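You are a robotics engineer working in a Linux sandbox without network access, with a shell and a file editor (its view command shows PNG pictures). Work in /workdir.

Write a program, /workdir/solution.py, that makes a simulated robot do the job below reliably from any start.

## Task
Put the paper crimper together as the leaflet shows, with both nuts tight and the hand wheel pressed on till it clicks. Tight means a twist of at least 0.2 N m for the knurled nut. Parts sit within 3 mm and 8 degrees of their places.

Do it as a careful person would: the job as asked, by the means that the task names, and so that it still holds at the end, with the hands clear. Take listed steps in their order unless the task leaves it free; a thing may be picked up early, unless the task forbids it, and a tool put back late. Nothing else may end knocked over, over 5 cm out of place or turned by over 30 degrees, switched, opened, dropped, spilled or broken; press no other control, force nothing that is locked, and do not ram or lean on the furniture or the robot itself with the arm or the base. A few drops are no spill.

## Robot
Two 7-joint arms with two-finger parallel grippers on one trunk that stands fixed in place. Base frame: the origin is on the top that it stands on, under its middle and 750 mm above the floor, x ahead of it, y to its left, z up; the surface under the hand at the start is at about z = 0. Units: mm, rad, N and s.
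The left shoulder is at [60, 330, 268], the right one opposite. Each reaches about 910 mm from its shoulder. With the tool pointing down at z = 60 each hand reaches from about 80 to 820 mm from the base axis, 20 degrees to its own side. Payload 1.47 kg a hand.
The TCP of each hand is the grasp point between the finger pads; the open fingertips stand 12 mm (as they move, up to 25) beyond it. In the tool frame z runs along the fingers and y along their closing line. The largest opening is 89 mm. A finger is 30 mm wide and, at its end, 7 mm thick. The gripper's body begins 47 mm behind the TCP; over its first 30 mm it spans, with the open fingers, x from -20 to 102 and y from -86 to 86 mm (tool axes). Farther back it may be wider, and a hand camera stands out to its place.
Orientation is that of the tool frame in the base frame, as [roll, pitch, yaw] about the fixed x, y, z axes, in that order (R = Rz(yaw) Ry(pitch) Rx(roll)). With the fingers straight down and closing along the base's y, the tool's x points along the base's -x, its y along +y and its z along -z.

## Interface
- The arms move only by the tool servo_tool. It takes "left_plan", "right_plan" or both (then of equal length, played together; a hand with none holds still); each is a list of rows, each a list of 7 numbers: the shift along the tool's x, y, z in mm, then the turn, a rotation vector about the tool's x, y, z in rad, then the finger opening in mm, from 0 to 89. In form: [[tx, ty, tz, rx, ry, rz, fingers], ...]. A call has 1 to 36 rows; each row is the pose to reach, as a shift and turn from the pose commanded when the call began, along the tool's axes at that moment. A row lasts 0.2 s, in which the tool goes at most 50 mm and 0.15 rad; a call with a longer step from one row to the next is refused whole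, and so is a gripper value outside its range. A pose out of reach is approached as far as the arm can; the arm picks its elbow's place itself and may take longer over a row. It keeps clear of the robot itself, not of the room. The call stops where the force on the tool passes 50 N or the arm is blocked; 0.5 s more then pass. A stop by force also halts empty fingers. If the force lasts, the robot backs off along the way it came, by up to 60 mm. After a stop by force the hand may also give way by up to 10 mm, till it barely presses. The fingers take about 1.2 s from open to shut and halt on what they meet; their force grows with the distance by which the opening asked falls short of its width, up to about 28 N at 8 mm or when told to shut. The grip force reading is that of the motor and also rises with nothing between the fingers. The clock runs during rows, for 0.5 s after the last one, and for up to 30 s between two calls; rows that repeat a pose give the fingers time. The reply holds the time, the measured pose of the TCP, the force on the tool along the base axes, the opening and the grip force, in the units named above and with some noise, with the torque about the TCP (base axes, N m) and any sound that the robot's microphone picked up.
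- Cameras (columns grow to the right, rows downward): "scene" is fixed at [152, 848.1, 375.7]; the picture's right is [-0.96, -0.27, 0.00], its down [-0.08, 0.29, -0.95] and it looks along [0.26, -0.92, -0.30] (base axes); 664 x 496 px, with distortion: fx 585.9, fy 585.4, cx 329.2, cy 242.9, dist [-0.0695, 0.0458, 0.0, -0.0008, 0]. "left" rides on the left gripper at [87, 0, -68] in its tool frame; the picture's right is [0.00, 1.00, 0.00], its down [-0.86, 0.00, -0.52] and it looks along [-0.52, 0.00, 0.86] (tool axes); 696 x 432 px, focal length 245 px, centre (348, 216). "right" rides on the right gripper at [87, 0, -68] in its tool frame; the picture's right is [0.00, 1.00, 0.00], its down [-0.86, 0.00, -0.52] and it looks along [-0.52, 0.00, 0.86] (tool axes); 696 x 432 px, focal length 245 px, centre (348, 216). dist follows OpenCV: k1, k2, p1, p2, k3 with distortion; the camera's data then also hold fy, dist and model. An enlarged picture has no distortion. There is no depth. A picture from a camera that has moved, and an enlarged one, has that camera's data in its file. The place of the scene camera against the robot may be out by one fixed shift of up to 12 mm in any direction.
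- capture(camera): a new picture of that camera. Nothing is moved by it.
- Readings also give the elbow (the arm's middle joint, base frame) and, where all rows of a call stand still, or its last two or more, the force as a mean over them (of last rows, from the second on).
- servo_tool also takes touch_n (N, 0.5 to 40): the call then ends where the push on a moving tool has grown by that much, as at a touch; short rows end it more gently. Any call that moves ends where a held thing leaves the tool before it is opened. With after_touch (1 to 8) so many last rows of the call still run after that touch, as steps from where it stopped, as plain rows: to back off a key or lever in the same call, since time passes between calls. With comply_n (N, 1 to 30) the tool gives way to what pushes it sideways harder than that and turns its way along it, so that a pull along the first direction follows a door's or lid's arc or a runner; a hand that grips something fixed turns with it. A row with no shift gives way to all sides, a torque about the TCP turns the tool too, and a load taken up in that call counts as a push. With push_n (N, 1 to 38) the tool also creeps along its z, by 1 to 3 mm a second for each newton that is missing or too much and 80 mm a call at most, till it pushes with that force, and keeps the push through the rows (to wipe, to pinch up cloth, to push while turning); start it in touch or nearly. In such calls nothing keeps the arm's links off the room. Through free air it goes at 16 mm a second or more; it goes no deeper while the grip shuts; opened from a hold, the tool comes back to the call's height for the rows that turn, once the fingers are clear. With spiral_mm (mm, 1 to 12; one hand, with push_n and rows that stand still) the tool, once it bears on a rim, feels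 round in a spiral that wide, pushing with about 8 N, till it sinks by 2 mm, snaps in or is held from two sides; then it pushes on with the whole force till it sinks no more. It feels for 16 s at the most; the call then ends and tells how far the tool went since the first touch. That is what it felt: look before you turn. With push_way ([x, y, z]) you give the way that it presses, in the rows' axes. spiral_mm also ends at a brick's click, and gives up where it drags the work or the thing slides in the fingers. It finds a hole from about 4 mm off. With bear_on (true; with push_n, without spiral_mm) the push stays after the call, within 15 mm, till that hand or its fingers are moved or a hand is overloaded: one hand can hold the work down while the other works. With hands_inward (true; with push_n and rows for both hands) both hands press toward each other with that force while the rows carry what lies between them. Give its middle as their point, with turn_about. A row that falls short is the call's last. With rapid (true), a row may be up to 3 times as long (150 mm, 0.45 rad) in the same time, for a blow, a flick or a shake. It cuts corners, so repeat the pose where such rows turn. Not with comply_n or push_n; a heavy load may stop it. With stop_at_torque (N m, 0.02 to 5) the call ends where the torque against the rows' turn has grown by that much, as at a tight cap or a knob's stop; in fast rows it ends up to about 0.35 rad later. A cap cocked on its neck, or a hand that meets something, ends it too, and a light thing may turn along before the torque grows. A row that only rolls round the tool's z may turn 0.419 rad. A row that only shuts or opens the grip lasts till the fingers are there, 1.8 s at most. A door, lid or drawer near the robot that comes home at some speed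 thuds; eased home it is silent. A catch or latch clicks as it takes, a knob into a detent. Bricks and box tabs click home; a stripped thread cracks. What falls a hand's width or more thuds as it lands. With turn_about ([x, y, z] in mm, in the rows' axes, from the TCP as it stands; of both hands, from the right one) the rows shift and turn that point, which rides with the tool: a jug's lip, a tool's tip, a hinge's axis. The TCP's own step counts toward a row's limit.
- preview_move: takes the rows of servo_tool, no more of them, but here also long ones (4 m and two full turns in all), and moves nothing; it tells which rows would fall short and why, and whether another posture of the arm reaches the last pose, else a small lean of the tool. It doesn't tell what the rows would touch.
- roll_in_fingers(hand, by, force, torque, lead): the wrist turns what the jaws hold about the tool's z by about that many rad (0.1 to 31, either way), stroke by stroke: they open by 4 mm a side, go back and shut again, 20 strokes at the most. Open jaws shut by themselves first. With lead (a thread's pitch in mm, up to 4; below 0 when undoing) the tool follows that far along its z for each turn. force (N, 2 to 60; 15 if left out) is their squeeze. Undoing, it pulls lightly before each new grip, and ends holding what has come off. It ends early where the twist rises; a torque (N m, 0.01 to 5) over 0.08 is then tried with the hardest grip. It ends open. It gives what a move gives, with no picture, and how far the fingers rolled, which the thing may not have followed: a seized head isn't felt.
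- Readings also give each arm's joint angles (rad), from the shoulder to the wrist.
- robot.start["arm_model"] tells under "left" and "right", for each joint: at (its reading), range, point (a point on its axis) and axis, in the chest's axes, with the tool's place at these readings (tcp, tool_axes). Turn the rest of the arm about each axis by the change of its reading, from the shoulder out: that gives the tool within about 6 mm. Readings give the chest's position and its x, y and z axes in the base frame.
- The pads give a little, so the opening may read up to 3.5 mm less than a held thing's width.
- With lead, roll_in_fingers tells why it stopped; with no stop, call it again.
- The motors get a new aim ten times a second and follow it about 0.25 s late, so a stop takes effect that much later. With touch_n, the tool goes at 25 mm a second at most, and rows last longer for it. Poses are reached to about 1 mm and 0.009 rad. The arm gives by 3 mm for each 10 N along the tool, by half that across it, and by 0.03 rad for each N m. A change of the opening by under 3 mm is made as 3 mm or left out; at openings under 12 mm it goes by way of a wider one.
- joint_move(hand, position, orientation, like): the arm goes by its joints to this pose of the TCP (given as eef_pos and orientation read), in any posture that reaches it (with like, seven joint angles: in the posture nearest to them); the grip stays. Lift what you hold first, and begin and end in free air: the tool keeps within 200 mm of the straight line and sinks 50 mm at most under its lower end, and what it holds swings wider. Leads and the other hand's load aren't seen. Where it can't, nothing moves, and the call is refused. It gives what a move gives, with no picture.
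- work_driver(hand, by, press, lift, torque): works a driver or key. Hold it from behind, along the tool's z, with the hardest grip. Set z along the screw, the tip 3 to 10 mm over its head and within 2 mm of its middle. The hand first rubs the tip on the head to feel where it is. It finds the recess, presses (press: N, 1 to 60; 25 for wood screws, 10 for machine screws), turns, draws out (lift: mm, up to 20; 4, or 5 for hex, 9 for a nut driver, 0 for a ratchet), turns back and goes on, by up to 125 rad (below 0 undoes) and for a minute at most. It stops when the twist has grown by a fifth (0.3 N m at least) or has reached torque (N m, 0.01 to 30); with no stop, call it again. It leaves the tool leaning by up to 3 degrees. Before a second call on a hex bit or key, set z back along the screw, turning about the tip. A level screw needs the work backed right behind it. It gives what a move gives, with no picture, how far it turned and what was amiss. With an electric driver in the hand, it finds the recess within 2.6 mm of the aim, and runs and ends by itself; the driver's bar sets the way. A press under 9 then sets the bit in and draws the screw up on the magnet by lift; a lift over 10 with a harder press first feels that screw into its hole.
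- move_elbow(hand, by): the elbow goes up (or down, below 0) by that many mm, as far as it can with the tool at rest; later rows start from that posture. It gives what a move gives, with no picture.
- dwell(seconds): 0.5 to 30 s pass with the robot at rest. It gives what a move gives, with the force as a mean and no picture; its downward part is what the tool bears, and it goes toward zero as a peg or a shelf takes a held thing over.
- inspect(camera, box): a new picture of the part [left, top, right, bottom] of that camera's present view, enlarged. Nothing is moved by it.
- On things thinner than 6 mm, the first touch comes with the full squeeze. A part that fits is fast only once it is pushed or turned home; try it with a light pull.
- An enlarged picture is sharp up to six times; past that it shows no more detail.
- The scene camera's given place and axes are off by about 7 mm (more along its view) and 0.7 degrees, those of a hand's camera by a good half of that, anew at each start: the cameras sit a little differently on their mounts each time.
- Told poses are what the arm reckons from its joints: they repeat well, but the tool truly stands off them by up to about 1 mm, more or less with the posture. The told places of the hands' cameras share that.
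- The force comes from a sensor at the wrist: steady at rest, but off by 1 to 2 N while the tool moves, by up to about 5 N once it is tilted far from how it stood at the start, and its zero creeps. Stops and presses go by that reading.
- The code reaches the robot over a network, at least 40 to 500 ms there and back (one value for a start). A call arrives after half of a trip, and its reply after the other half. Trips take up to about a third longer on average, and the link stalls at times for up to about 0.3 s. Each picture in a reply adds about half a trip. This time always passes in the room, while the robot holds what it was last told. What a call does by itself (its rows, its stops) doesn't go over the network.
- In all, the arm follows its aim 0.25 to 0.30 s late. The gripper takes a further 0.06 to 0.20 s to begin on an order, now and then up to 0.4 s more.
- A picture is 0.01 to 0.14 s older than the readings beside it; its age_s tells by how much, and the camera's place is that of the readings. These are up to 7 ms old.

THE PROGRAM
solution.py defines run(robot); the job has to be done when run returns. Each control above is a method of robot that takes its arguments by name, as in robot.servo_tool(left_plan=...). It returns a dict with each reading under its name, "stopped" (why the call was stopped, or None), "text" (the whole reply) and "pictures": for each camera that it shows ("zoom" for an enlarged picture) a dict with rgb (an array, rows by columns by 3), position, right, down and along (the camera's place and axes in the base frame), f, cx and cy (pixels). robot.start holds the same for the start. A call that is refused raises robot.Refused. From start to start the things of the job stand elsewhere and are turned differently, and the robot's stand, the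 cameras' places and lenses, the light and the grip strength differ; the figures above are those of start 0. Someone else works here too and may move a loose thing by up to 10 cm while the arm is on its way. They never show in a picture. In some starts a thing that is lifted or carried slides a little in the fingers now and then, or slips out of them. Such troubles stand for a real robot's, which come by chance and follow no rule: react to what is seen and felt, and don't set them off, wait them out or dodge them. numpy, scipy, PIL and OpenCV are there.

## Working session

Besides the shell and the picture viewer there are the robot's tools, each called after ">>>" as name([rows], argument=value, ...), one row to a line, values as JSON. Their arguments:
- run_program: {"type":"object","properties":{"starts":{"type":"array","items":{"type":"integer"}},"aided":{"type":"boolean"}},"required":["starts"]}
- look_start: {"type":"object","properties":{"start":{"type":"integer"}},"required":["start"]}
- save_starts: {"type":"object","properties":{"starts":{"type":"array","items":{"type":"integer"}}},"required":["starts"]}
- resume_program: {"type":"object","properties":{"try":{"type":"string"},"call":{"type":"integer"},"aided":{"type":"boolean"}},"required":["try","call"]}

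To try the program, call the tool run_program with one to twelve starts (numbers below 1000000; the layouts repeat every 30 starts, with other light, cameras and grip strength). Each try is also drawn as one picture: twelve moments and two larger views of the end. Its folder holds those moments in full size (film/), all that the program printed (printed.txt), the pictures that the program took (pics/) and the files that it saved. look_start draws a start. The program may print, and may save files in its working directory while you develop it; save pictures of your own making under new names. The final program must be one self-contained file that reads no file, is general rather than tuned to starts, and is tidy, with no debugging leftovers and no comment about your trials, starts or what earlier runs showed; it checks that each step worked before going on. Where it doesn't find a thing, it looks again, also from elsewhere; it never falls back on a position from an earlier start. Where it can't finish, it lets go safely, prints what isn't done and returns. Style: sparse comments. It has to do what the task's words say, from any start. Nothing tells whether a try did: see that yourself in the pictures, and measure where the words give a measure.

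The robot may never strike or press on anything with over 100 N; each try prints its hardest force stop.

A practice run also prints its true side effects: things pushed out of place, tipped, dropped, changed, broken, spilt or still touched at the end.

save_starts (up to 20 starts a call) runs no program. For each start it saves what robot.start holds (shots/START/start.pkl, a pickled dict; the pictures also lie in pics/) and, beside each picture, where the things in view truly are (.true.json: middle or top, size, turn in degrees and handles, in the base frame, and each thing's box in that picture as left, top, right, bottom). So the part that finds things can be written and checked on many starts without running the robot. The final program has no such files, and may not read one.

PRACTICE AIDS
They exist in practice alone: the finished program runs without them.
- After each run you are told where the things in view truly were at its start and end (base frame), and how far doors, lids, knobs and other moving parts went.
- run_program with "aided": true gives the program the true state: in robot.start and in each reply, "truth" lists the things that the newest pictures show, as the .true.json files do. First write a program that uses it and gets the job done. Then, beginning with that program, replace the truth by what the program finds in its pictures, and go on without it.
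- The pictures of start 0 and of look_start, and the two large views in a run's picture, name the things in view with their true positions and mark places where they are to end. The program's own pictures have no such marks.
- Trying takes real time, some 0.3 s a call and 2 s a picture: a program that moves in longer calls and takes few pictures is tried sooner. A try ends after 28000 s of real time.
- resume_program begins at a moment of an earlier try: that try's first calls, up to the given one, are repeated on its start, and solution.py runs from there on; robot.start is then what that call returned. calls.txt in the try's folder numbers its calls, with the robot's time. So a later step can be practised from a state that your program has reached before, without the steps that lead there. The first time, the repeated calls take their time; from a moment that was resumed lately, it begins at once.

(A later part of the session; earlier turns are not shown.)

```bash
cd /workdir; wc -l src/*.py dev/log.py; ls runs | tail -20; cat src/a_geom.py
```

```text
  224 src/a_geom.py
  165 src/b_vision.py
  234 src/c_arm.py
   70 src/d_parts.py
  143 src/e_table.py
  165 src/f_plan.py
  491 src/g_job.py
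  112 dev/log.py
 1604 total
029_start0
029_start1
029_start2
029_start3
029_start4
029_start5
029_start6
029_start7
030_start60
030_start61
030_start63
030_start64
030_start65
030_start66
030_start70
030_start71
030_start73
030_start77
030_start78
030_start80
"""Assembles the paper crimper: blocks, rollers, bridge plate, nuts and hand wheel."""
import itertools
from collections import namedtuple
from functools import cache, cached_property

import cv2
import numpy as np
from scipy import ndimage
from scipy.spatial.transform import Rotation

X, Y, Z = np.eye(3)
FULL = 2 * np.pi
DOWN = np.diag([-1.0, 1.0, -1.0])


class Failed(Exception):
    """A step did not work this time."""


class Lost(Failed):
    """A part has come to lie somewhere unknown."""


class Hopeless(Exception):
    """The job can't be finished."""


# ---------------------------------------------------------------- poses

def rot(v):
    return cv2.Rodrigues(np.asarray(v, float))[0]


def rotvec(R):
    return Rotation.from_matrix(R).as_rotvec()


def unit(v):
    return v / np.maximum(np.linalg.norm(v, axis=-1, keepdims=True), 1e-9)


def pose(p=(0, 0, 0), R=np.eye(3)):
    T = np.eye(4)
    T[:3, :3], T[:3, 3] = R, p
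    return T


def turn(v):
    return pose(R=rot(v))


def inv(T):
    return pose(-T[:3, :3].T @ T[:3, 3], T[:3, :3].T)


def apply(T, points):
    return np.asarray(points, float) @ T[:3, :3].T + T[:3, 3]


def shifted(T, d):
    return pose(T[:3, 3] + d, T[:3, :3])


def nudged(T, d):
    return pose(T[:3, 3] + d[:3], rot(d[3:6]) @ T[:3, :3])


def between(A, B):
    return np.r_[B[:3, 3] - A[:3, 3], rotvec(B[:3, :3] @ A[:3, :3].T)]


def apart(A, B):
    d = between(A, B)
    return np.linalg.norm(d[:3]), np.linalg.norm(d[3:])


def alike(A, B, shift, angle):
    d, a = apart(A, B)
    return d < shift and a < angle


def align(a, b):
    """The least rotation that takes direction a to direction b."""
    axis = np.cross(a, b)
    if np.linalg.norm(axis) < 1e-9:
        axis = np.cross(a, [0.6, 0.8, 0.01])
    return rot(unit(axis) * np.arccos(np.clip(np.dot(a, b), -1, 1)))


def level(T):
    """The pose set upright on the table."""
    return pose(T[:3, 3] * [1, 1, 0], align(T[:3, 2], Z) @ T[:3, :3])


def ring(n):
    a = np.arange(n) * 2 * np.pi / n
    return np.c_[np.cos(a), np.sin(a), np.zeros(n)]


def ry(a):
    c, s, o = np.cos(a), np.sin(a), np.zeros_like(a)
    return np.stack([c, o, s, o, o + 1, o, -s, o, c], -1).reshape(-1, 3, 3)


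def rz(a):
    c, s, o = np.cos(a), np.sin(a), np.zeros_like(a)
    return np.stack([c, -s, o, s, c, o, o, o, o + 1], -1).reshape(-1, 3, 3)


# ---------------------------------------------------------------- shapes

class Shape:
    """Boxes (middle, size, rounding), cylinders along z (x, y, z0, z1, radius, rounding, height of 12 lobes)
    and hole rims (x, y, z, radius; below 0 on an underside)."""

    def __init__(self, boxes=(), cylinders=(), holes=(), step=2.5):
        self.boxes = np.array(boxes, float).reshape(-1, 7)
        self.cylinders = np.array([[*c, 0][:7] for c in cylinders], float).reshape(-1, 7)
        rows = []

        def add(p, tangent, face_a, face_b, radius):
            rows.append(np.c_[np.hstack(np.broadcast_arrays(p, tangent, face_a, face_b)), np.full(len(p), radius)])

        def along(length):
            n = max(2, int(length / step))
            return ((np.arange(n)[:, None] + 0.5) / n * 2 - 1) * (1 - min(0.3, 2 / length))

        for box in self.boxes:
            half = np.diag(box[3:6] / 2 - box[6])
            for i, u, v in itertools.product(range(3), (-1, 1), (-1, 1)):
                t, a, b = half[i], u * half[i - 1], v * half[i - 2]
                add(box[:3] + a + b + along(box[3 + i]) * t, unit(t), unit(a), unit(b), box[6])
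        for x, y, z0, z1, radius, r, lobe in self.cylinders:
            n = ring(max(16, int(7 * radius / step)))
            rim = n * (radius - r + lobe * np.cos(12 * np.arctan2(n[:, 1:2], n[:, :1])))
            for z, u in ((z0 + r, -1), (z1 - r, 1)):
                add([x, y, z] + rim, unit(np.roll(rim, -1, 0) - np.roll(rim, 1, 0)), n, u * Z, r)
                if not lobe:
                    add([x, y, (z0 + z1) / 2] + along(z1 - z0) * Z * ((z1 - z0) / 2 - r), u * Z, 0 * Z, 0 * Z, radius)
        for x, y, z, radius in holes:
            n = ring(max(24, int(10 * abs(radius) / step)))
            add([x, y, z] + n * abs(radius), np.cross(Z, n), np.sign(radius) * Z, np.sign(radius) * Z, 0)
        self.p, self.t, self.a, self.b, self.r = np.split(np.vstack(rows), [3, 6, 9, 12], axis=1)
        self.solids = [b[:3] + b[3:6] / 2 * list(itertools.product((-1, 1), repeat=3)) for b in self.boxes]
        self.solids += [np.vstack([[x, y, z] + ring(16) * radius for z in (z0, z1)])
                        for x, y, z0, z1, radius, *_ in self.cylinders]
        self.corners = np.vstack(self.solids)
        self.middle = np.average([s.mean(0) for s in self.solids], 0, [np.ptp(s, axis=0).prod() for s in self.solids])
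        self.radius = np.linalg.norm(self.corners - self.middle, axis=1).max()

    def edges(self, eye):
        """Edge points as seen from eye: their places, which face it, which are mere creases."""
        view = unit(eye - self.p)
        a, b = (self.a * view).sum(1), (self.b * view).sum(1)
        out, mid = unit(np.cross(self.t, view)), self.a + self.b
        out *= np.where((out * mid).sum(1) < 0, -1, 1)[:, None]
        crease = np.minimum(a, b) > 0.08
        out[crease] = unit(mid[crease])
        return self.p + self.r * out, (np.maximum(a, b) > 0.08) | ~mid.any(1), crease & (self.r[:, 0] > 0)

    def cover(self, points, eye, grow=0.0):
        """How far along the way from each point to the eye the shape last stands in it: 0 where it doesn't."""
        d = eye - points
        d[np.abs(d) < 1e-6] = 1e-6
        mid = (self.boxes[:, :3] - points[:, None]) / d[:, None]
        half = (self.boxes[:, 3:6] / 2 + grow - 0.3 * self.boxes[:, 6:]) / np.abs(d[:, None])
        c, g = self.cylinders, grow - 0.3 * self.cylinders[:, 5]
        e = points[:, None, :2] - c[:, :2]
        a, b = (d[:, :2] ** 2).sum(1)[:, None], (e * d[:, None, :2]).sum(2)
        root = np.sqrt(np.maximum(b * b - a * ((e * e).sum(2) - (c[:, 4] - c[:, 6] + g) ** 2), 0))
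        z0, z1 = (c[:, 2] - g - points[:, 2:]) / d[:, 2:], (c[:, 3] + g - points[:, 2:]) / d[:, 2:]
        near = np.c_[(mid - half).max(2), np.maximum((-b - root) / a, np.minimum(z0, z1))]
        far = np.c_[(mid + half).min(2), np.minimum((root - b) / a, np.maximum(z0, z1))]
        return (far * ((near < far) & (near < 1))).max(1, initial=0)


def cover(things, points, eye, grow=0.0):
    covers = [shape.cover(apply(inv(T), points), apply(inv(T), eye), grow) for shape, T in things]
    return np.max([np.zeros(len(points)), *covers], 0)


SLOT_X, POST_Y = 50.0, 17.2
BASE_TOP, POST_TOP, STUD_TOP = 12.5, 111.3, 139.0
ENDS = (-1, 1)

FRAME = Shape([[0, 0, BASE_TOP / 2, 150, 110, BASE_TOP, 1.5]]
              + [[u * SLOT_X, v * POST_Y, POST_TOP / 2 + 1, 11.8, 17.7, POST_TOP - 2, 1] for u in ENDS for v in ENDS],
              [[u * SLOT_X, u * POST_Y, POST_TOP - 2, STUD_TOP, 4, 1.5] for u in ENDS], step=4)
BLOCK = Shape([[u * 8.2, 0, 0, 3.25, 26, 26, 0.8] for u in ENDS] + [[0, 0, 0, 13.2, 15.6, 26, 0.8]], step=1.5)
NUT = Shape(cylinders=[[0, 0, -3, 9.5, 13.1, 1], [0, 0, -9.5, -2.5, 8, 0.5]],
            holes=[[0, 0, 9.5, 4.35], [0, 0, -9.5, -4.35]], step=1.5)
BRIDGE = Shape([[0, 0, 4.5, 128, 52, 9, 0.01], [0, 0, 15, 32, 14.2, 26, 2]],
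               holes=[[u * SLOT_X, u * POST_Y, 9, 4.75] for u in ENDS], step=3)
TOP_ROLLER = Shape(cylinders=[[0, 0, -39, 39, 15, 1.5], [0, 0, -59.5, -37, 7.7, 0.5], [0, 0, 37, 59.5, 7.7, 0.5]], step=2)
DRIVE_ROLLER = Shape(cylinders=[[0, 0, -39, 39, 15, 1.5], [0, 0, -59.5, -37, 7.7, 0.5], [0, 0, 37, 65.4, 7.7, 0.5],
                                [0, 0, 63, 82, 5, 0.8]], step=2)
WHEEL = Shape(cylinders=[[0, 0, -7.6, 6.4, 23, 0, 0.65], [0, 0, 5, 9.5, 20, 0, 0.55], [0, 0, -15.5, -5, 12, 0]],
              holes=[[0, 0, -15.5, -5.1]], step=1.2)


def fingertip(opening):
    return np.sqrt(55 ** 2 - (opening / 2 - 9) ** 2) - 29.9


def finger_boxes(opening):
    """The fingers and their links in the tool frame, the two pads first."""
    w, tip, knuckle = opening / 2, fingertip(opening), 56 - 0.14 * opening
    pieces = [(31, 0, 6.6, 0, 41), (16, 6.5, 12.5, 9, 41), (28, 2, 21, 39, 75),
              (12, 20, 33, 45, 93), (12, 32, 42, 54, 93), (12, 41, knuckle, 63, 93)]
    return np.array([[0, u * (w + (y0 + y1) / 2), tip - (z0 + z1) / 2, width, y1 - y0, z1 - z0, 0]
                     for width, y0, y1, z0, z1 in pieces for u in ENDS])


BODY_BOXES = np.array([[6, 0, -75, 54, 104, 54, 0], [0, 0, -132, 76, 96, 62, 0], [0, 0, -215, 86, 90, 104, 0],
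                       [-43, 0, -102, 26, 32, 44, 0], [91, 0, -84, 38, 30, 37, 0], [55, 0, -109, 40, 12, 40, 0]], float)


def skin(boxes, step):
    """Points on the faces of boxes."""
    points = [np.zeros((0, 3))]
    for box in boxes:
        grid = np.array(list(itertools.product(*(np.linspace(-1, 1, int(size / step + 1.9)) for size in box[3:6]))))
        points.append(box[:3] + grid[np.abs(grid).max(1) == 1] * box[3:6] / 2)
    return np.vstack(points)
```

```bash
cd /workdir; cat src/g_job.py
```

```text
# ---------------------------------------------------------------- the job

SURVEY = [([240, 620, 400], [270, 430, 0]), ([430, 370, 400], [300, 330, 0]),
          ([210, 200, 400], [270, 230, 0]), ([420, 110, 400], [300, 130, 0])]
ON_FLOOR = [3, 3, 1, 0.005, 0.005, 0.03]
OFFSETS = [(0, 0), (0, 0), (1, 0), (-1, 0), (0, 1), (0, -1), (1, 1), (-1, -1), (1, -1), (-1, 1), (2, 0), (-2, 0), (0, 2), (0, -2)]
SLIDES = [(0, 0), (4, 0), (-4, 0), (0, 4), (0, -3), (-3, 7), (3, 7)]
GOOD_FIT = 0.4
AXLE_HEIGHT, NUT_ON_STUD, NUT_HOME, PITCH, TIGHT = 47.7, 138.5, 130.0, 1.25, 0.35


class Seat:
    """A part's place in the frame's axes. Coming in against way, it can first touch at lead from there."""

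    def __init__(self, place, lead, R=np.eye(3), way=Z):
        self.T, self.lead, self.way = pose(place, R), lead, way


def in_slots(z):
    return [Seat([u * SLOT_X, 0, z], POST_TOP + 13 - z) for u in ENDS]


def roller_seat(z, end):
    return Seat([0, 0, z], POST_TOP + 8 - z, np.c_[end * Y, Z, end * X])


def wheel_seat(end):
    return Seat([end * 80.8, 0, AXLE_HEIGHT], 18, np.c_[end * Y, Z, end * X], end * X)


def on_studs():
    return [Seat([u * SLOT_X, u * POST_Y, NUT_ON_STUD], STUD_TOP + 9.5 - NUT_ON_STUD) for u in ENDS]


def eyes_around(point, angles, radii, height=310):
    return [np.r_[point[:2], height] + rot(Z * a) @ X * r for a in angles for r in radii]


class Job:
    def __init__(self, robot):
        self.arms = [Arm(robot, "left"), Arm(robot, "right")]
        self.frame, self.table, self.entered = None, None, None
        self.built, self.loose, self.stale = [], {}, True

    # what is where

    def parts(self, F):
        return [(kind.shape, F @ seat.T) for kind, seat in self.built]

    def standing(self):
        return [(FRAME, self.frame)] + self.parts(self.frame)

    def ground(self):
        return np.maximum(self.table.ground, np.minimum(relief(FRAME, self.frame), BASE_TOP))

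    def room(self, without=None, ahead=()):
        hull = self.table.heights()
        if without:
            hull = np.where(cv2.dilate(relief(*without), disc(4)) > 0, self.table.ground, hull)
        known = np.max([self.table.ground] + [relief(*thing) for thing in (*self.standing(), *ahead)], 0)
        return Room(hull, known)

    def goals(self, kind, seats):
        return [Goal(self.frame @ seat.T @ spin, 0.0, kind.drop, seat) for seat in seats for spin in kind.spins]

    def use(self, arm):
        for other in self.arms:
            if other is not arm:
                other.park()
        return arm

    def arm_near(self, point):
        return self.use(self.arms[int(point[1] < 0)])

    def survey(self):
        """Looks over the whole table with both hands. The first time, it also calibrates their cameras on the frame."""
        views = []
        for arm in self.arms:
            self.use(arm).grip(89)
            wide = [arm.capture() for eye, target in SURVEY if arm.face([arm.outward * eye], arm.outward * target)]
            new = arm.tint is None
            if new:
                arm.tint = np.median([view.hues()[:330:4, ::4].reshape(-1, 3) for view in wide], (0, 1))
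            views += wide
            F, close = self.spot_frame(views), []
            for angle in FULL * (np.arange(4) + 0.5) / 4 * arm.outward[1]:
                if arm.face(eyes_around(F[:3, 3], angle + np.array([-0.4, 0, 0.4]), (80, 130)), F[:3, 3] + 60 * Z):
                    views.append(arm.capture())
                    close.append(arm.look(apply(F, FRAME.corners), 12))
            F, score = self.fit_frame(calibrate(arm, close, F) if new else F, close, COARSE + FINE)
            if score < GOOD_FIT - 0.1:
                arm.tint = None if new else arm.tint
                raise Failed("the frame was not found")
            self.frame = F
        self.table = Table(views)
        self.table.take(FRAME, self.frame)
        self.loose, self.stale = {kind: self.spots(kind, views) for kind in KINDS}, False

    def fit_frame(self, F, views, reaches, load=(), slack=0.35):
        return fit(FRAME, F, views, reaches, [*self.parts(F), *load], (level(F), np.eye(3), ON_FLOOR), slack)

    def spot_frame(self, views):
        """Where the frame roughly stands: where it was last, or else about where its colour shows."""
        guesses = [pose(np.r_[place, 0], rot(Z * yaw)) for place, yaw in spots(BASE, views)[:1]]
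        if self.frame is None and not guesses:
            raise Failed("the frame was not found")
        if self.frame is None:
            return guesses[0]
        F, score = self.fit_frame(self.frame, views, COARSE[2:7], slack=1)
        if score > GOOD_FIT + 0.1 or not guesses:
            return F
        guess = min((guesses[0] @ turn(Z * a) for a in (0, np.pi)), key=lambda G: apart(G, self.frame)[1])
        starts = [guess @ pose(shift, rot(Z * a)) for shift in [0 * X, *ring(6) * 16] for a in (-0.17, 0, 0.17)]
        fits = [self.fit_frame(start, views, (12, 12, *COARSE[:7]), slack=1) for start in starts]
        return max((F, score), *fits, key=lambda t: t[1])[0]

    def spots(self, kind, views):
        things = self.standing()[0 if kind is PLATE else 1:]
        return spots(kind, views, cv2.dilate(sum((relief(*thing) for thing in things), np.zeros(GRID)), disc(4)))

    def examine(self, kind, place, yaw):
        """Looks at a place from three sides. Gives the pose of the part there, or None, and the wide pictures."""
        arm, heights = self.arm_near(place), self.room().heights
        target = np.r_[place, self.ground()[cells(place)] + 13]
        outward = np.arctan2(*(place - arm.shoulder[:2])[::-1])
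        wide, close = [], []
        for angle in outward + np.array([-2.1, 0, 2.1]):
            eyes = eyes_around(target, angle + np.linspace(-0.8, 0.8, 5), (100, 170))
            rays = np.linspace(target, eyes, 60)[6:]
            hidden = (heights[cells(rays)] > rays[..., 2]).sum(0)
            if arm.face([eye for eye, n in zip(eyes, hidden) if n <= hidden.min()], target) or arm.face(eyes, target):
                wide.append(arm.capture())
                close.append(arm.look(target + np.vstack([np.eye(3), -np.eye(3)]) * kind.shape.radius, 12))
                self.table.carve(wide[-1])
        if len(close) < 2:
            return None, wide
        T, score = locate(kind, close, place, yaw, self.ground(), self.standing())
        for spot in self.loose[IDLER][:1] if kind is DRIVE else ():
            neighbour, agreement = locate(IDLER, wide, *spot, self.ground())
            if agreement > GOOD_FIT:
                self.table.take(TOP_ROLLER, neighbour)
                self.table.put(TOP_ROLLER, neighbour)
        return (T if score > GOOD_FIT else None), wide

    def find(self, kind):
        """Yields the poses of loose parts of a kind. Where one is gone, it looks round about, then everywhere."""
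        for again in range(2):
            if again:
                self.survey()
            queue, tried = self.loose[kind][:3], []
            while queue and len(tried) < 5:
                place, yaw = queue.pop(0)
                tried.append(place)
                T, wide = self.examine(kind, place, yaw)
                if T is not None:
                    yield T
                elif wide:
                    self.forget(place)
                    known = tried + [spot for spot, _ in queue]
                    fresh = [s for s in self.spots(kind, wide) if np.linalg.norm(s[0] - place) < 160
                             and np.linalg.norm(known - s[0], axis=1).min() > 8]
                    queue = fresh[:1] + queue

    def forget(self, place, radius=20):
        for kind, found in self.loose.items():
            self.loose[kind] = [spot for spot in found if np.linalg.norm(spot[0] - place) > radius]

    def see_frame(self, arm):
        """Fits the frame anew as this hand sees it from where it is."""
        load = [(arm.kind.shape, arm.T @ arm.held)] if arm.kind else []
        view = arm.look(apply(self.frame, FRAME.corners))
        F, score = self.fit_frame(self.frame, [view], NEAR[1:] + FINE[2:], load)
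        if score < GOOD_FIT:
            F, score = max((F, score), self.fit_frame(self.frame, [view], COARSE + FINE, load), key=lambda t: t[1])
        if score < GOOD_FIT - 0.1:
            raise Lost("the frame is not where it was")
        self.frame = F

    def see_load(self, arm):
        """Fits the part in the fingers anew. It may have slid, but the picture must clearly bear that out."""
        shape, T, axes, others = arm.kind.shape, arm.T @ arm.held, arm.T[:3, :3], self.standing()
        view, fits = arm.look(apply(T, shape.corners), 8), []
        for (x, z), angle in itertools.product(SLIDES, (0, -0.15, 0.15)):
            start = nudged(T, np.r_[axes @ [x, 0, z], axes[:, 1] * angle])
            found, score = fit(shape, start, [view], NEAR[1:] + FINE[2:], others, (start, axes, [2, 1, 2, 0.02, 0.03, 0.02]))
            fits.append((support(shape, found, view, others) * (1 - np.dot(apart(found, T), [0.025, 1.5])), score, found))
        _, score, found = max(fits, key=lambda t: t[0])
        if score < GOOD_FIT - 0.1:
            raise Failed(f"the {arm.kind.name} sits badly in the fingers")
        arm.held = inv(view.tool) @ found

    def see_stub(self, arm, seat):
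        """Centres the wheel's seat on the stub, which has some play in the slots."""
        D = next(self.frame @ s.T for kind, s in self.built if kind is DRIVE)
        others = [(WHEEL, arm.T @ arm.held)] + [thing for thing in self.standing() if thing[0] is not DRIVE_ROLLER]
        D, score = fit(DRIVE_ROLLER, D, [arm.look(apply(D, [0, 0, 72]), 22)], NEAR[2:] + FINE[2:], others,
                       (D, self.frame[:3, :3], [1, 1, 0.3, 0.01, 0.003, 0.01]))
        tip = apply(inv(self.frame) @ D, [0, 0, 82])
        if score > GOOD_FIT - 0.1:
            seat.T[1:3, 3] = np.clip(tip[1:], [-1.5, AXLE_HEIGHT - 1], [1.5, AXLE_HEIGHT + 1])

    def seated(self, kind, seat):
        """Whether the part is seen on its seat, from one of the sides that show most of it."""
        def in_sight(eye):
            points, facing, _ = kind.shape.edges(apply(inv(T), eye))
            return np.mean(cover(self.standing(), apply(T, points[facing]), eye) == 0)
        T = self.frame @ seat.T
        arm = next((arm for arm in self.arms if not arm.parked), self.arms[0])
        eyes = sorted(eyes_around(T[:3, 3], np.arange(12) * FULL / 12, [170], 290), key=in_sight, reverse=True)
        for choice in (eyes[:2], eyes[2:4], eyes[4:6]):
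            if self.use(arm).face(choice, T[:3, 3]):
                self.see_frame(arm)
                T = self.frame @ seat.T
                view, prior = arm.look(apply(T, kind.shape.corners)), (T, self.frame[:3, :3], [0.6, 0.4, 1.5, 0.02, 0.02, 0.02])
                found, score = max((fit(kind.shape, T @ spin, [view], NEAR[1:] + FINE[2:], self.standing(), (T @ spin, *prior[1:]))
                                    for spin in ([turn(Z * a) for a in np.arange(4) * FULL / 48] if kind is HAND_WHEEL else [np.eye(4)])),
                                   key=lambda t: t[1])
                if score > GOOD_FIT - 0.1 and apart(found, T)[0] < 2.5 and overlap(kind, found, [view], self.standing()) > 0.15:
                    return True
        return False

    # moving a part

    def plan(self, kind, T, seats, shifts=0):
        """A grasp that takes the part to a seat, else one that first lays it down more handily."""
        room, goals = self.room((kind.shape, T)), self.goals(kind, seats)
        direct = room.search(self.arms, kind, T, goals)
        if direct and direct.cost < 5.5:
            return direct
        places = room.clearings(self.table.ground, T[:2, 3])
        options = [(direct.cost, direct)] if direct else []
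        for rank, rest in enumerate(kind.rests[:3]):
            rests = resting_goals(kind, kind.ups([rest]), places)
            for _ in range(3):
                plan = room.search(self.arms, kind, T, rests)
                onward = plan and room.search(self.arms, kind, kind.tidied(plan.goal.T), goals)
                if plan:
                    cost = max(plan.cost, onward.cost) + 1 if onward else plan.cost + (5 + 1.5 * rank) * (1 + shifts)
                    options.append((cost + 3 * kind.smooth, plan))
                if not plan or rank > 1 or onward and onward.cost < 4.5:
                    break
                rests = [goal for goal in rests if not alike(goal.T, plan.goal.T, 40, 0.9)]
        if not options:
            return room.search(self.arms, kind, T, resting_goals(kind, [T[2, :3]], places), rough=True)
        return min(options, key=lambda option: option[0])[1]

    def pick(self, kind, T, plan):
        arm, P = self.use(plan.arm), T @ plan.tool
        way = unit(Z - P[:3, 1] * P[2, 1])
        arm.travel(shifted(P, way * 50))
        arm.grip(plan.width + plan.gap)
        arm.reach(shifted(P, way * 50))
        view = arm.look(apply(T, kind.shape.corners), 10)
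        found, score = fit(kind.shape, T, [view], NEAR[1:] + FINE[2:], self.standing(), (T, np.eye(3), [1.5, 1.5, 0.3, 0.004, 0.004, 0.02]))
        if score < GOOD_FIT - 0.1 or apart(found, T)[0] > 4 or overlap(kind, found, [view], self.standing()) < 0.15:
            raise Failed("it is no longer where it was")
        P = found @ plan.tool
        arm.spurned.append(P)
        if not arm.move(shifted(P, way * 8), P, step=(5, 2.5), touch_n=6) and between(P, arm.aim)[2] > 2.5:
            raise Failed("something is in the fingers' way")
        arm.reach(shifted(P, way * max(0.0, 0.4 * (arm.force[2] - 3))), 3)
        arm.grip(0)
        if not (12 if plan.rough else plan.width - 4) < arm.opening < plan.width + 3:
            arm.grip(plan.width + plan.gap)
            raise Failed("the fingers did not close on it")
        arm.spurned.pop()
        arm.kind, arm.held, arm.origin = kind, inv(arm.T) @ found, found
        arm.width = round(arm.opening + 0.5) if plan.rough else plan.width
        arm.held[1, 3] = inv(plan.tool)[1, 3]
        self.table.take(kind.shape, T)
        self.forget(T[:2, 3], kind.shape.radius * 0.9)
        arm.move(shifted(arm.aim, Z * 20), arm.raised(arm.aim), step=(7, 30))

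    def release(self, arm):
        arm.grip(arm.width + GAPS[1] + 1)
        way = unit(Z - arm.aim[:3, 1] * arm.aim[2, 1])
        clear = shifted(arm.aim, way * 30)
        arm.move(clear, arm.raised(clear), step=(12, 35))
        arm.grip(70)

    def set_down(self, arm, goals, blind=False):
        kind, room = arm.kind, self.room()
        arm.travel(room.best_goal(arm, goals)[0].T @ inv(arm.held))
        if not blind:
            self.see_load(arm)
        goal, lift = room.best_goal(arm, goals)
        P = shifted(goal.T, Z * max(lift, 0.5)) @ inv(arm.held)
        arm.reach(shifted(P, Z * 45))
        if not arm.move(shifted(P, Z * 8), P, step=(5, 2), touch_n=5):
            if between(P, arm.aim)[2] > 4:
                self.table.put(HAND_WHEEL.shape, goal.T)
                raise Failed("something lies where it was to go")
            arm.move(shifted(P, Z * max(0.5, between(P, arm.aim)[2])), step=3)
        self.release(arm)
        self.table.put(kind.shape, goal.T)
        length = goal.T[:3, np.ptp(kind.shape.corners, axis=0).argmax()]
        self.loose[kind].insert(0, (apply(goal.T, kind.shape.middle)[:2], np.arctan2(length[1], length[0])))

    def insert(self, arm, seats):
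        """Brings the held part over a seat, lines it up by sight, and feels it in."""
        kind = arm.kind

        def at(distance, offset=(0, 0)):
            sides = np.array([np.cross(Y, seat.way), Y])
            return self.frame @ shifted(seat.T, seat.way * distance + offset @ sides) @ spin @ inv(arm.held)

        goal, _ = self.room().best_goal(arm, self.goals(kind, seats))
        for _ in range(3):
            seat, spin = goal.seat, inv(self.frame @ goal.seat.T) @ goal.T
            self.entered = seat
            arm.travel(at(seat.lead + 6))
            self.see_load(arm)
            self.see_frame(arm)
            goal, lift = self.room().best_goal(arm, self.goals(kind, [seat]))
            spin = inv(self.frame @ seat.T) @ goal.T
            if alike(arm.T, arm.raised(at(seat.lead + 6)), 40, 0.4):
                break
        gap, arm.heard = 5 if kind is HAND_WHEEL else max(lift, 0.7), ""
        arm.reach(shifted(at(seat.lead + 6), Z * 40))
        if kind is HAND_WHEEL:
            self.see_frame(arm)
            self.see_stub(arm, seat)
        if not arm.move(at(seat.lead + 6), step=5, touch_n=7):
            raise Failed("something is in the way to its seat")
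        start = seat.lead + 4
        for n, offset in enumerate(np.array(OFFSETS, float)):
            if n < 2:
                self.see_load(arm)
                if kind is not HAND_WHEEL:
                    self.see_frame(arm)
            if start < seat.lead:
                offset = np.clip(offset, -1, 1)
            arm.move(at(start, offset), step=4)
            marks = np.maximum([start - 12, min(start - 12, gap + 9), gap], gap)
            went = arm.move(*(at(d, offset) for d in marks), step=(1.6, 5, 2), touch_n=7)
            left = between(at(0), arm.aim)[:3] @ self.frame[:3, :3] @ seat.way
            if went or left < gap + 1.5:
                break
            start = min(left + 6, seat.lead + 4)
            arm.move(at(start, offset), step=4)
        else:
            arm.move(at(seat.lead + 6), step=6)
            raise Failed("it does not go in")
        if kind is HAND_WHEEL:
            self.press(arm, lambda d: at(d, offset))
        elif not went:
            arm.move(at(left + 1, offset), step=2)
        self.release(arm)

    def press(self, arm, at):
        for distance in np.arange(-1.5, -9.1, -1.5):
            arm.move(at(distance), step=1.5)
            if "snap" in arm.heard or "click" in arm.heard:
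                arm.move(shifted(arm.aim, -unit(between(at(1), at(0))[:3]) * min(np.linalg.norm(arm.force) / 5, 3)), step=1.5)
                return
        arm.move(at(25), step=4)
        raise Failed("it did not click")

    def tighten(self, seat):
        """Runs a nut down its stud from above, then twists it tight."""
        def over(z, yaw):
            return pose(apply(self.frame, [*seat.T[:2, 3], z]) + Z * (fingertip(26) - 2), rot(Z * yaw) @ DOWN)

        def ease(option):
            posture = option[0].posture(over(NUT_ON_STUD, option[1]))
            return posture.strain + 0.3 * abs(posture.joints[6]) + 0.3 * option[0].parked

        arm, yaw = min(itertools.product(self.arms, np.arange(16) * FULL / 16), key=ease)
        self.use(arm).travel(over(NUT_ON_STUD, yaw))
        arm.grip(38)
        arm.reach(over(NUT_ON_STUD + 35, yaw))
        self.see_frame(arm)
        if not arm.move(over(seat.T[2, 3], yaw), step=5, touch_n=7):
            raise Failed("something is in the way to the nut")
        for stroke in range(13):
            arm.grip(36)
            arm.spin(-2.65 - arm.joints[6])
            arm.grip(0)
            if abs(arm.opening - 26.4) > 3:
                arm.grip(38)
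                self.entered = None
                raise Lost("it is not on its stud")
            if stroke == 0:
                arm.move(shifted(arm.aim, -Z), step=1)
            if not arm.spin(2.65 - arm.joints[6], PITCH, stop_at_torque=0.15):
                break
        arm.grip(36)
        arm.spin(-arm.joints[6])
        reply = arm.call("roll_in_fingers", hand=arm.side, by=8, force=15, lead=PITCH, torque=TIGHT)
        arm.aim, arm.width = arm.T, 30
        self.release(arm)
        seat.T[2, 3] = NUT_HOME
        if "torque asked" not in (reply["stopped"] or ""):
            raise Failed("the nut did not come tight")

    def recover(self):
        """Lifts both hands clear and puts what they hold back, or else on a free place."""
        for arm in self.arms:
            arm.rise()
            if arm.kind:
                self.entered = None
                places = self.room().clearings(self.table.ground, arm.T[:2, 3])
                goals = resting_goals(arm.kind, [arm.origin[2, :3]], places)
                self.set_down(arm, [Goal(arm.origin, -2.0, 6.0, None)] + goals, blind=True)

    def fetch(self, kind, seats):
        """Finds a part, lays it more handily as often as needed, and brings it to a seat."""
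        for shifts in range(5):
            plans = ((T, self.plan(kind, T, seats, shifts)) for T in self.find(kind))
            T, plan = next((pair for pair in plans if pair[1]), (None, None))
            if plan is None:
                raise Hopeless(f"no {kind.name} lies where it can be taken")
            self.pick(kind, T, plan)
            if plan.goal.seat:
                return self.insert(plan.arm, seats)
            self.set_down(plan.arm, [plan.goal], plan.rough)
        raise Failed("it does not come to lie handily")

    def install(self, kind, seats):
        """Puts one part of a kind on one of the seats, which it takes from the list."""
        for _ in range(10):
            try:
                self.recover()
                if self.stale:
                    self.survey()
                if self.entered is None:
                    self.fetch(kind, seats)
                seat = self.entered
                if kind is KNURLED_NUT:
                    self.tighten(seat)
                seen, self.entered = self.seated(kind, seat), None
                if not seen:
                    raise Lost("it is not seen on its seat")
                self.built.append((kind, seat))
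                return seats.remove(seat)
            except Failed as why:
                print(f"{kind.name}: {why}")
                self.stale |= isinstance(why, Lost)
        raise Hopeless(f"the {kind.name} could not be fitted")

    def stub_end(self):
        """The end of the frame where the wheel will be easier to put on."""
        ahead = [(BRIDGE, self.frame @ pose(Z * POST_TOP))] + [(NUT, self.frame @ seat.T) for seat in on_studs()]
        place = self.room().clearings(self.table.ground, [300, 200])[0][0]
        T = HAND_WHEEL.standing(np.eye(3), place)
        room = self.room(ahead=ahead)

        def cost(end):
            plan = room.search(self.arms, HAND_WHEEL, T, self.goals(HAND_WHEEL, [wheel_seat(end)]))
            return plan.cost if plan else 100 - end * self.frame[0, 0]
        return min(ENDS, key=cost)

    def prepare(self):
        for _ in range(3):
            try:
                for arm in self.arms:
                    arm.move(shifted(arm.aim, Z * max(5, 340 - arm.aim[2, 3])))
                return self.survey()
            except Failed as why:
                print(f"frame: {why}")
        raise Hopeless("the frame was not found")

    def assemble(self, todo):
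        self.prepare()
        end = self.stub_end()
        seats = {BEARING_BLOCK: in_slots(27), DRIVE: [roller_seat(AXLE_HEIGHT, end)], IDLER: [roller_seat(76, 1)],
                 PRESSURE_BLOCK: in_slots(97), PLATE: [Seat(Z * POST_TOP, STUD_TOP - POST_TOP)],
                 KNURLED_NUT: on_studs(), HAND_WHEEL: [wheel_seat(end)]}
        while todo:
            self.install(todo[0], seats[todo[0]])
            todo.pop(0)

    def finish(self):
        for action in [self.recover] * 4 + [arm.park for arm in self.arms]:
            try:
                action()
            except Failed as why:
                print(why)


def run(robot):
    job = Job(robot)
    todo = [BEARING_BLOCK] * 2 + [DRIVE, IDLER] + [PRESSURE_BLOCK] * 2 + [PLATE] + [KNURLED_NUT] * 2 + [HAND_WHEEL]
    try:
        job.assemble(todo)
        print("The crimper is together.")
    except Hopeless as why:
        print(f"Stopped: {why}. Not fitted:", ", ".join(kind.name for kind in todo))
    job.finish()
```

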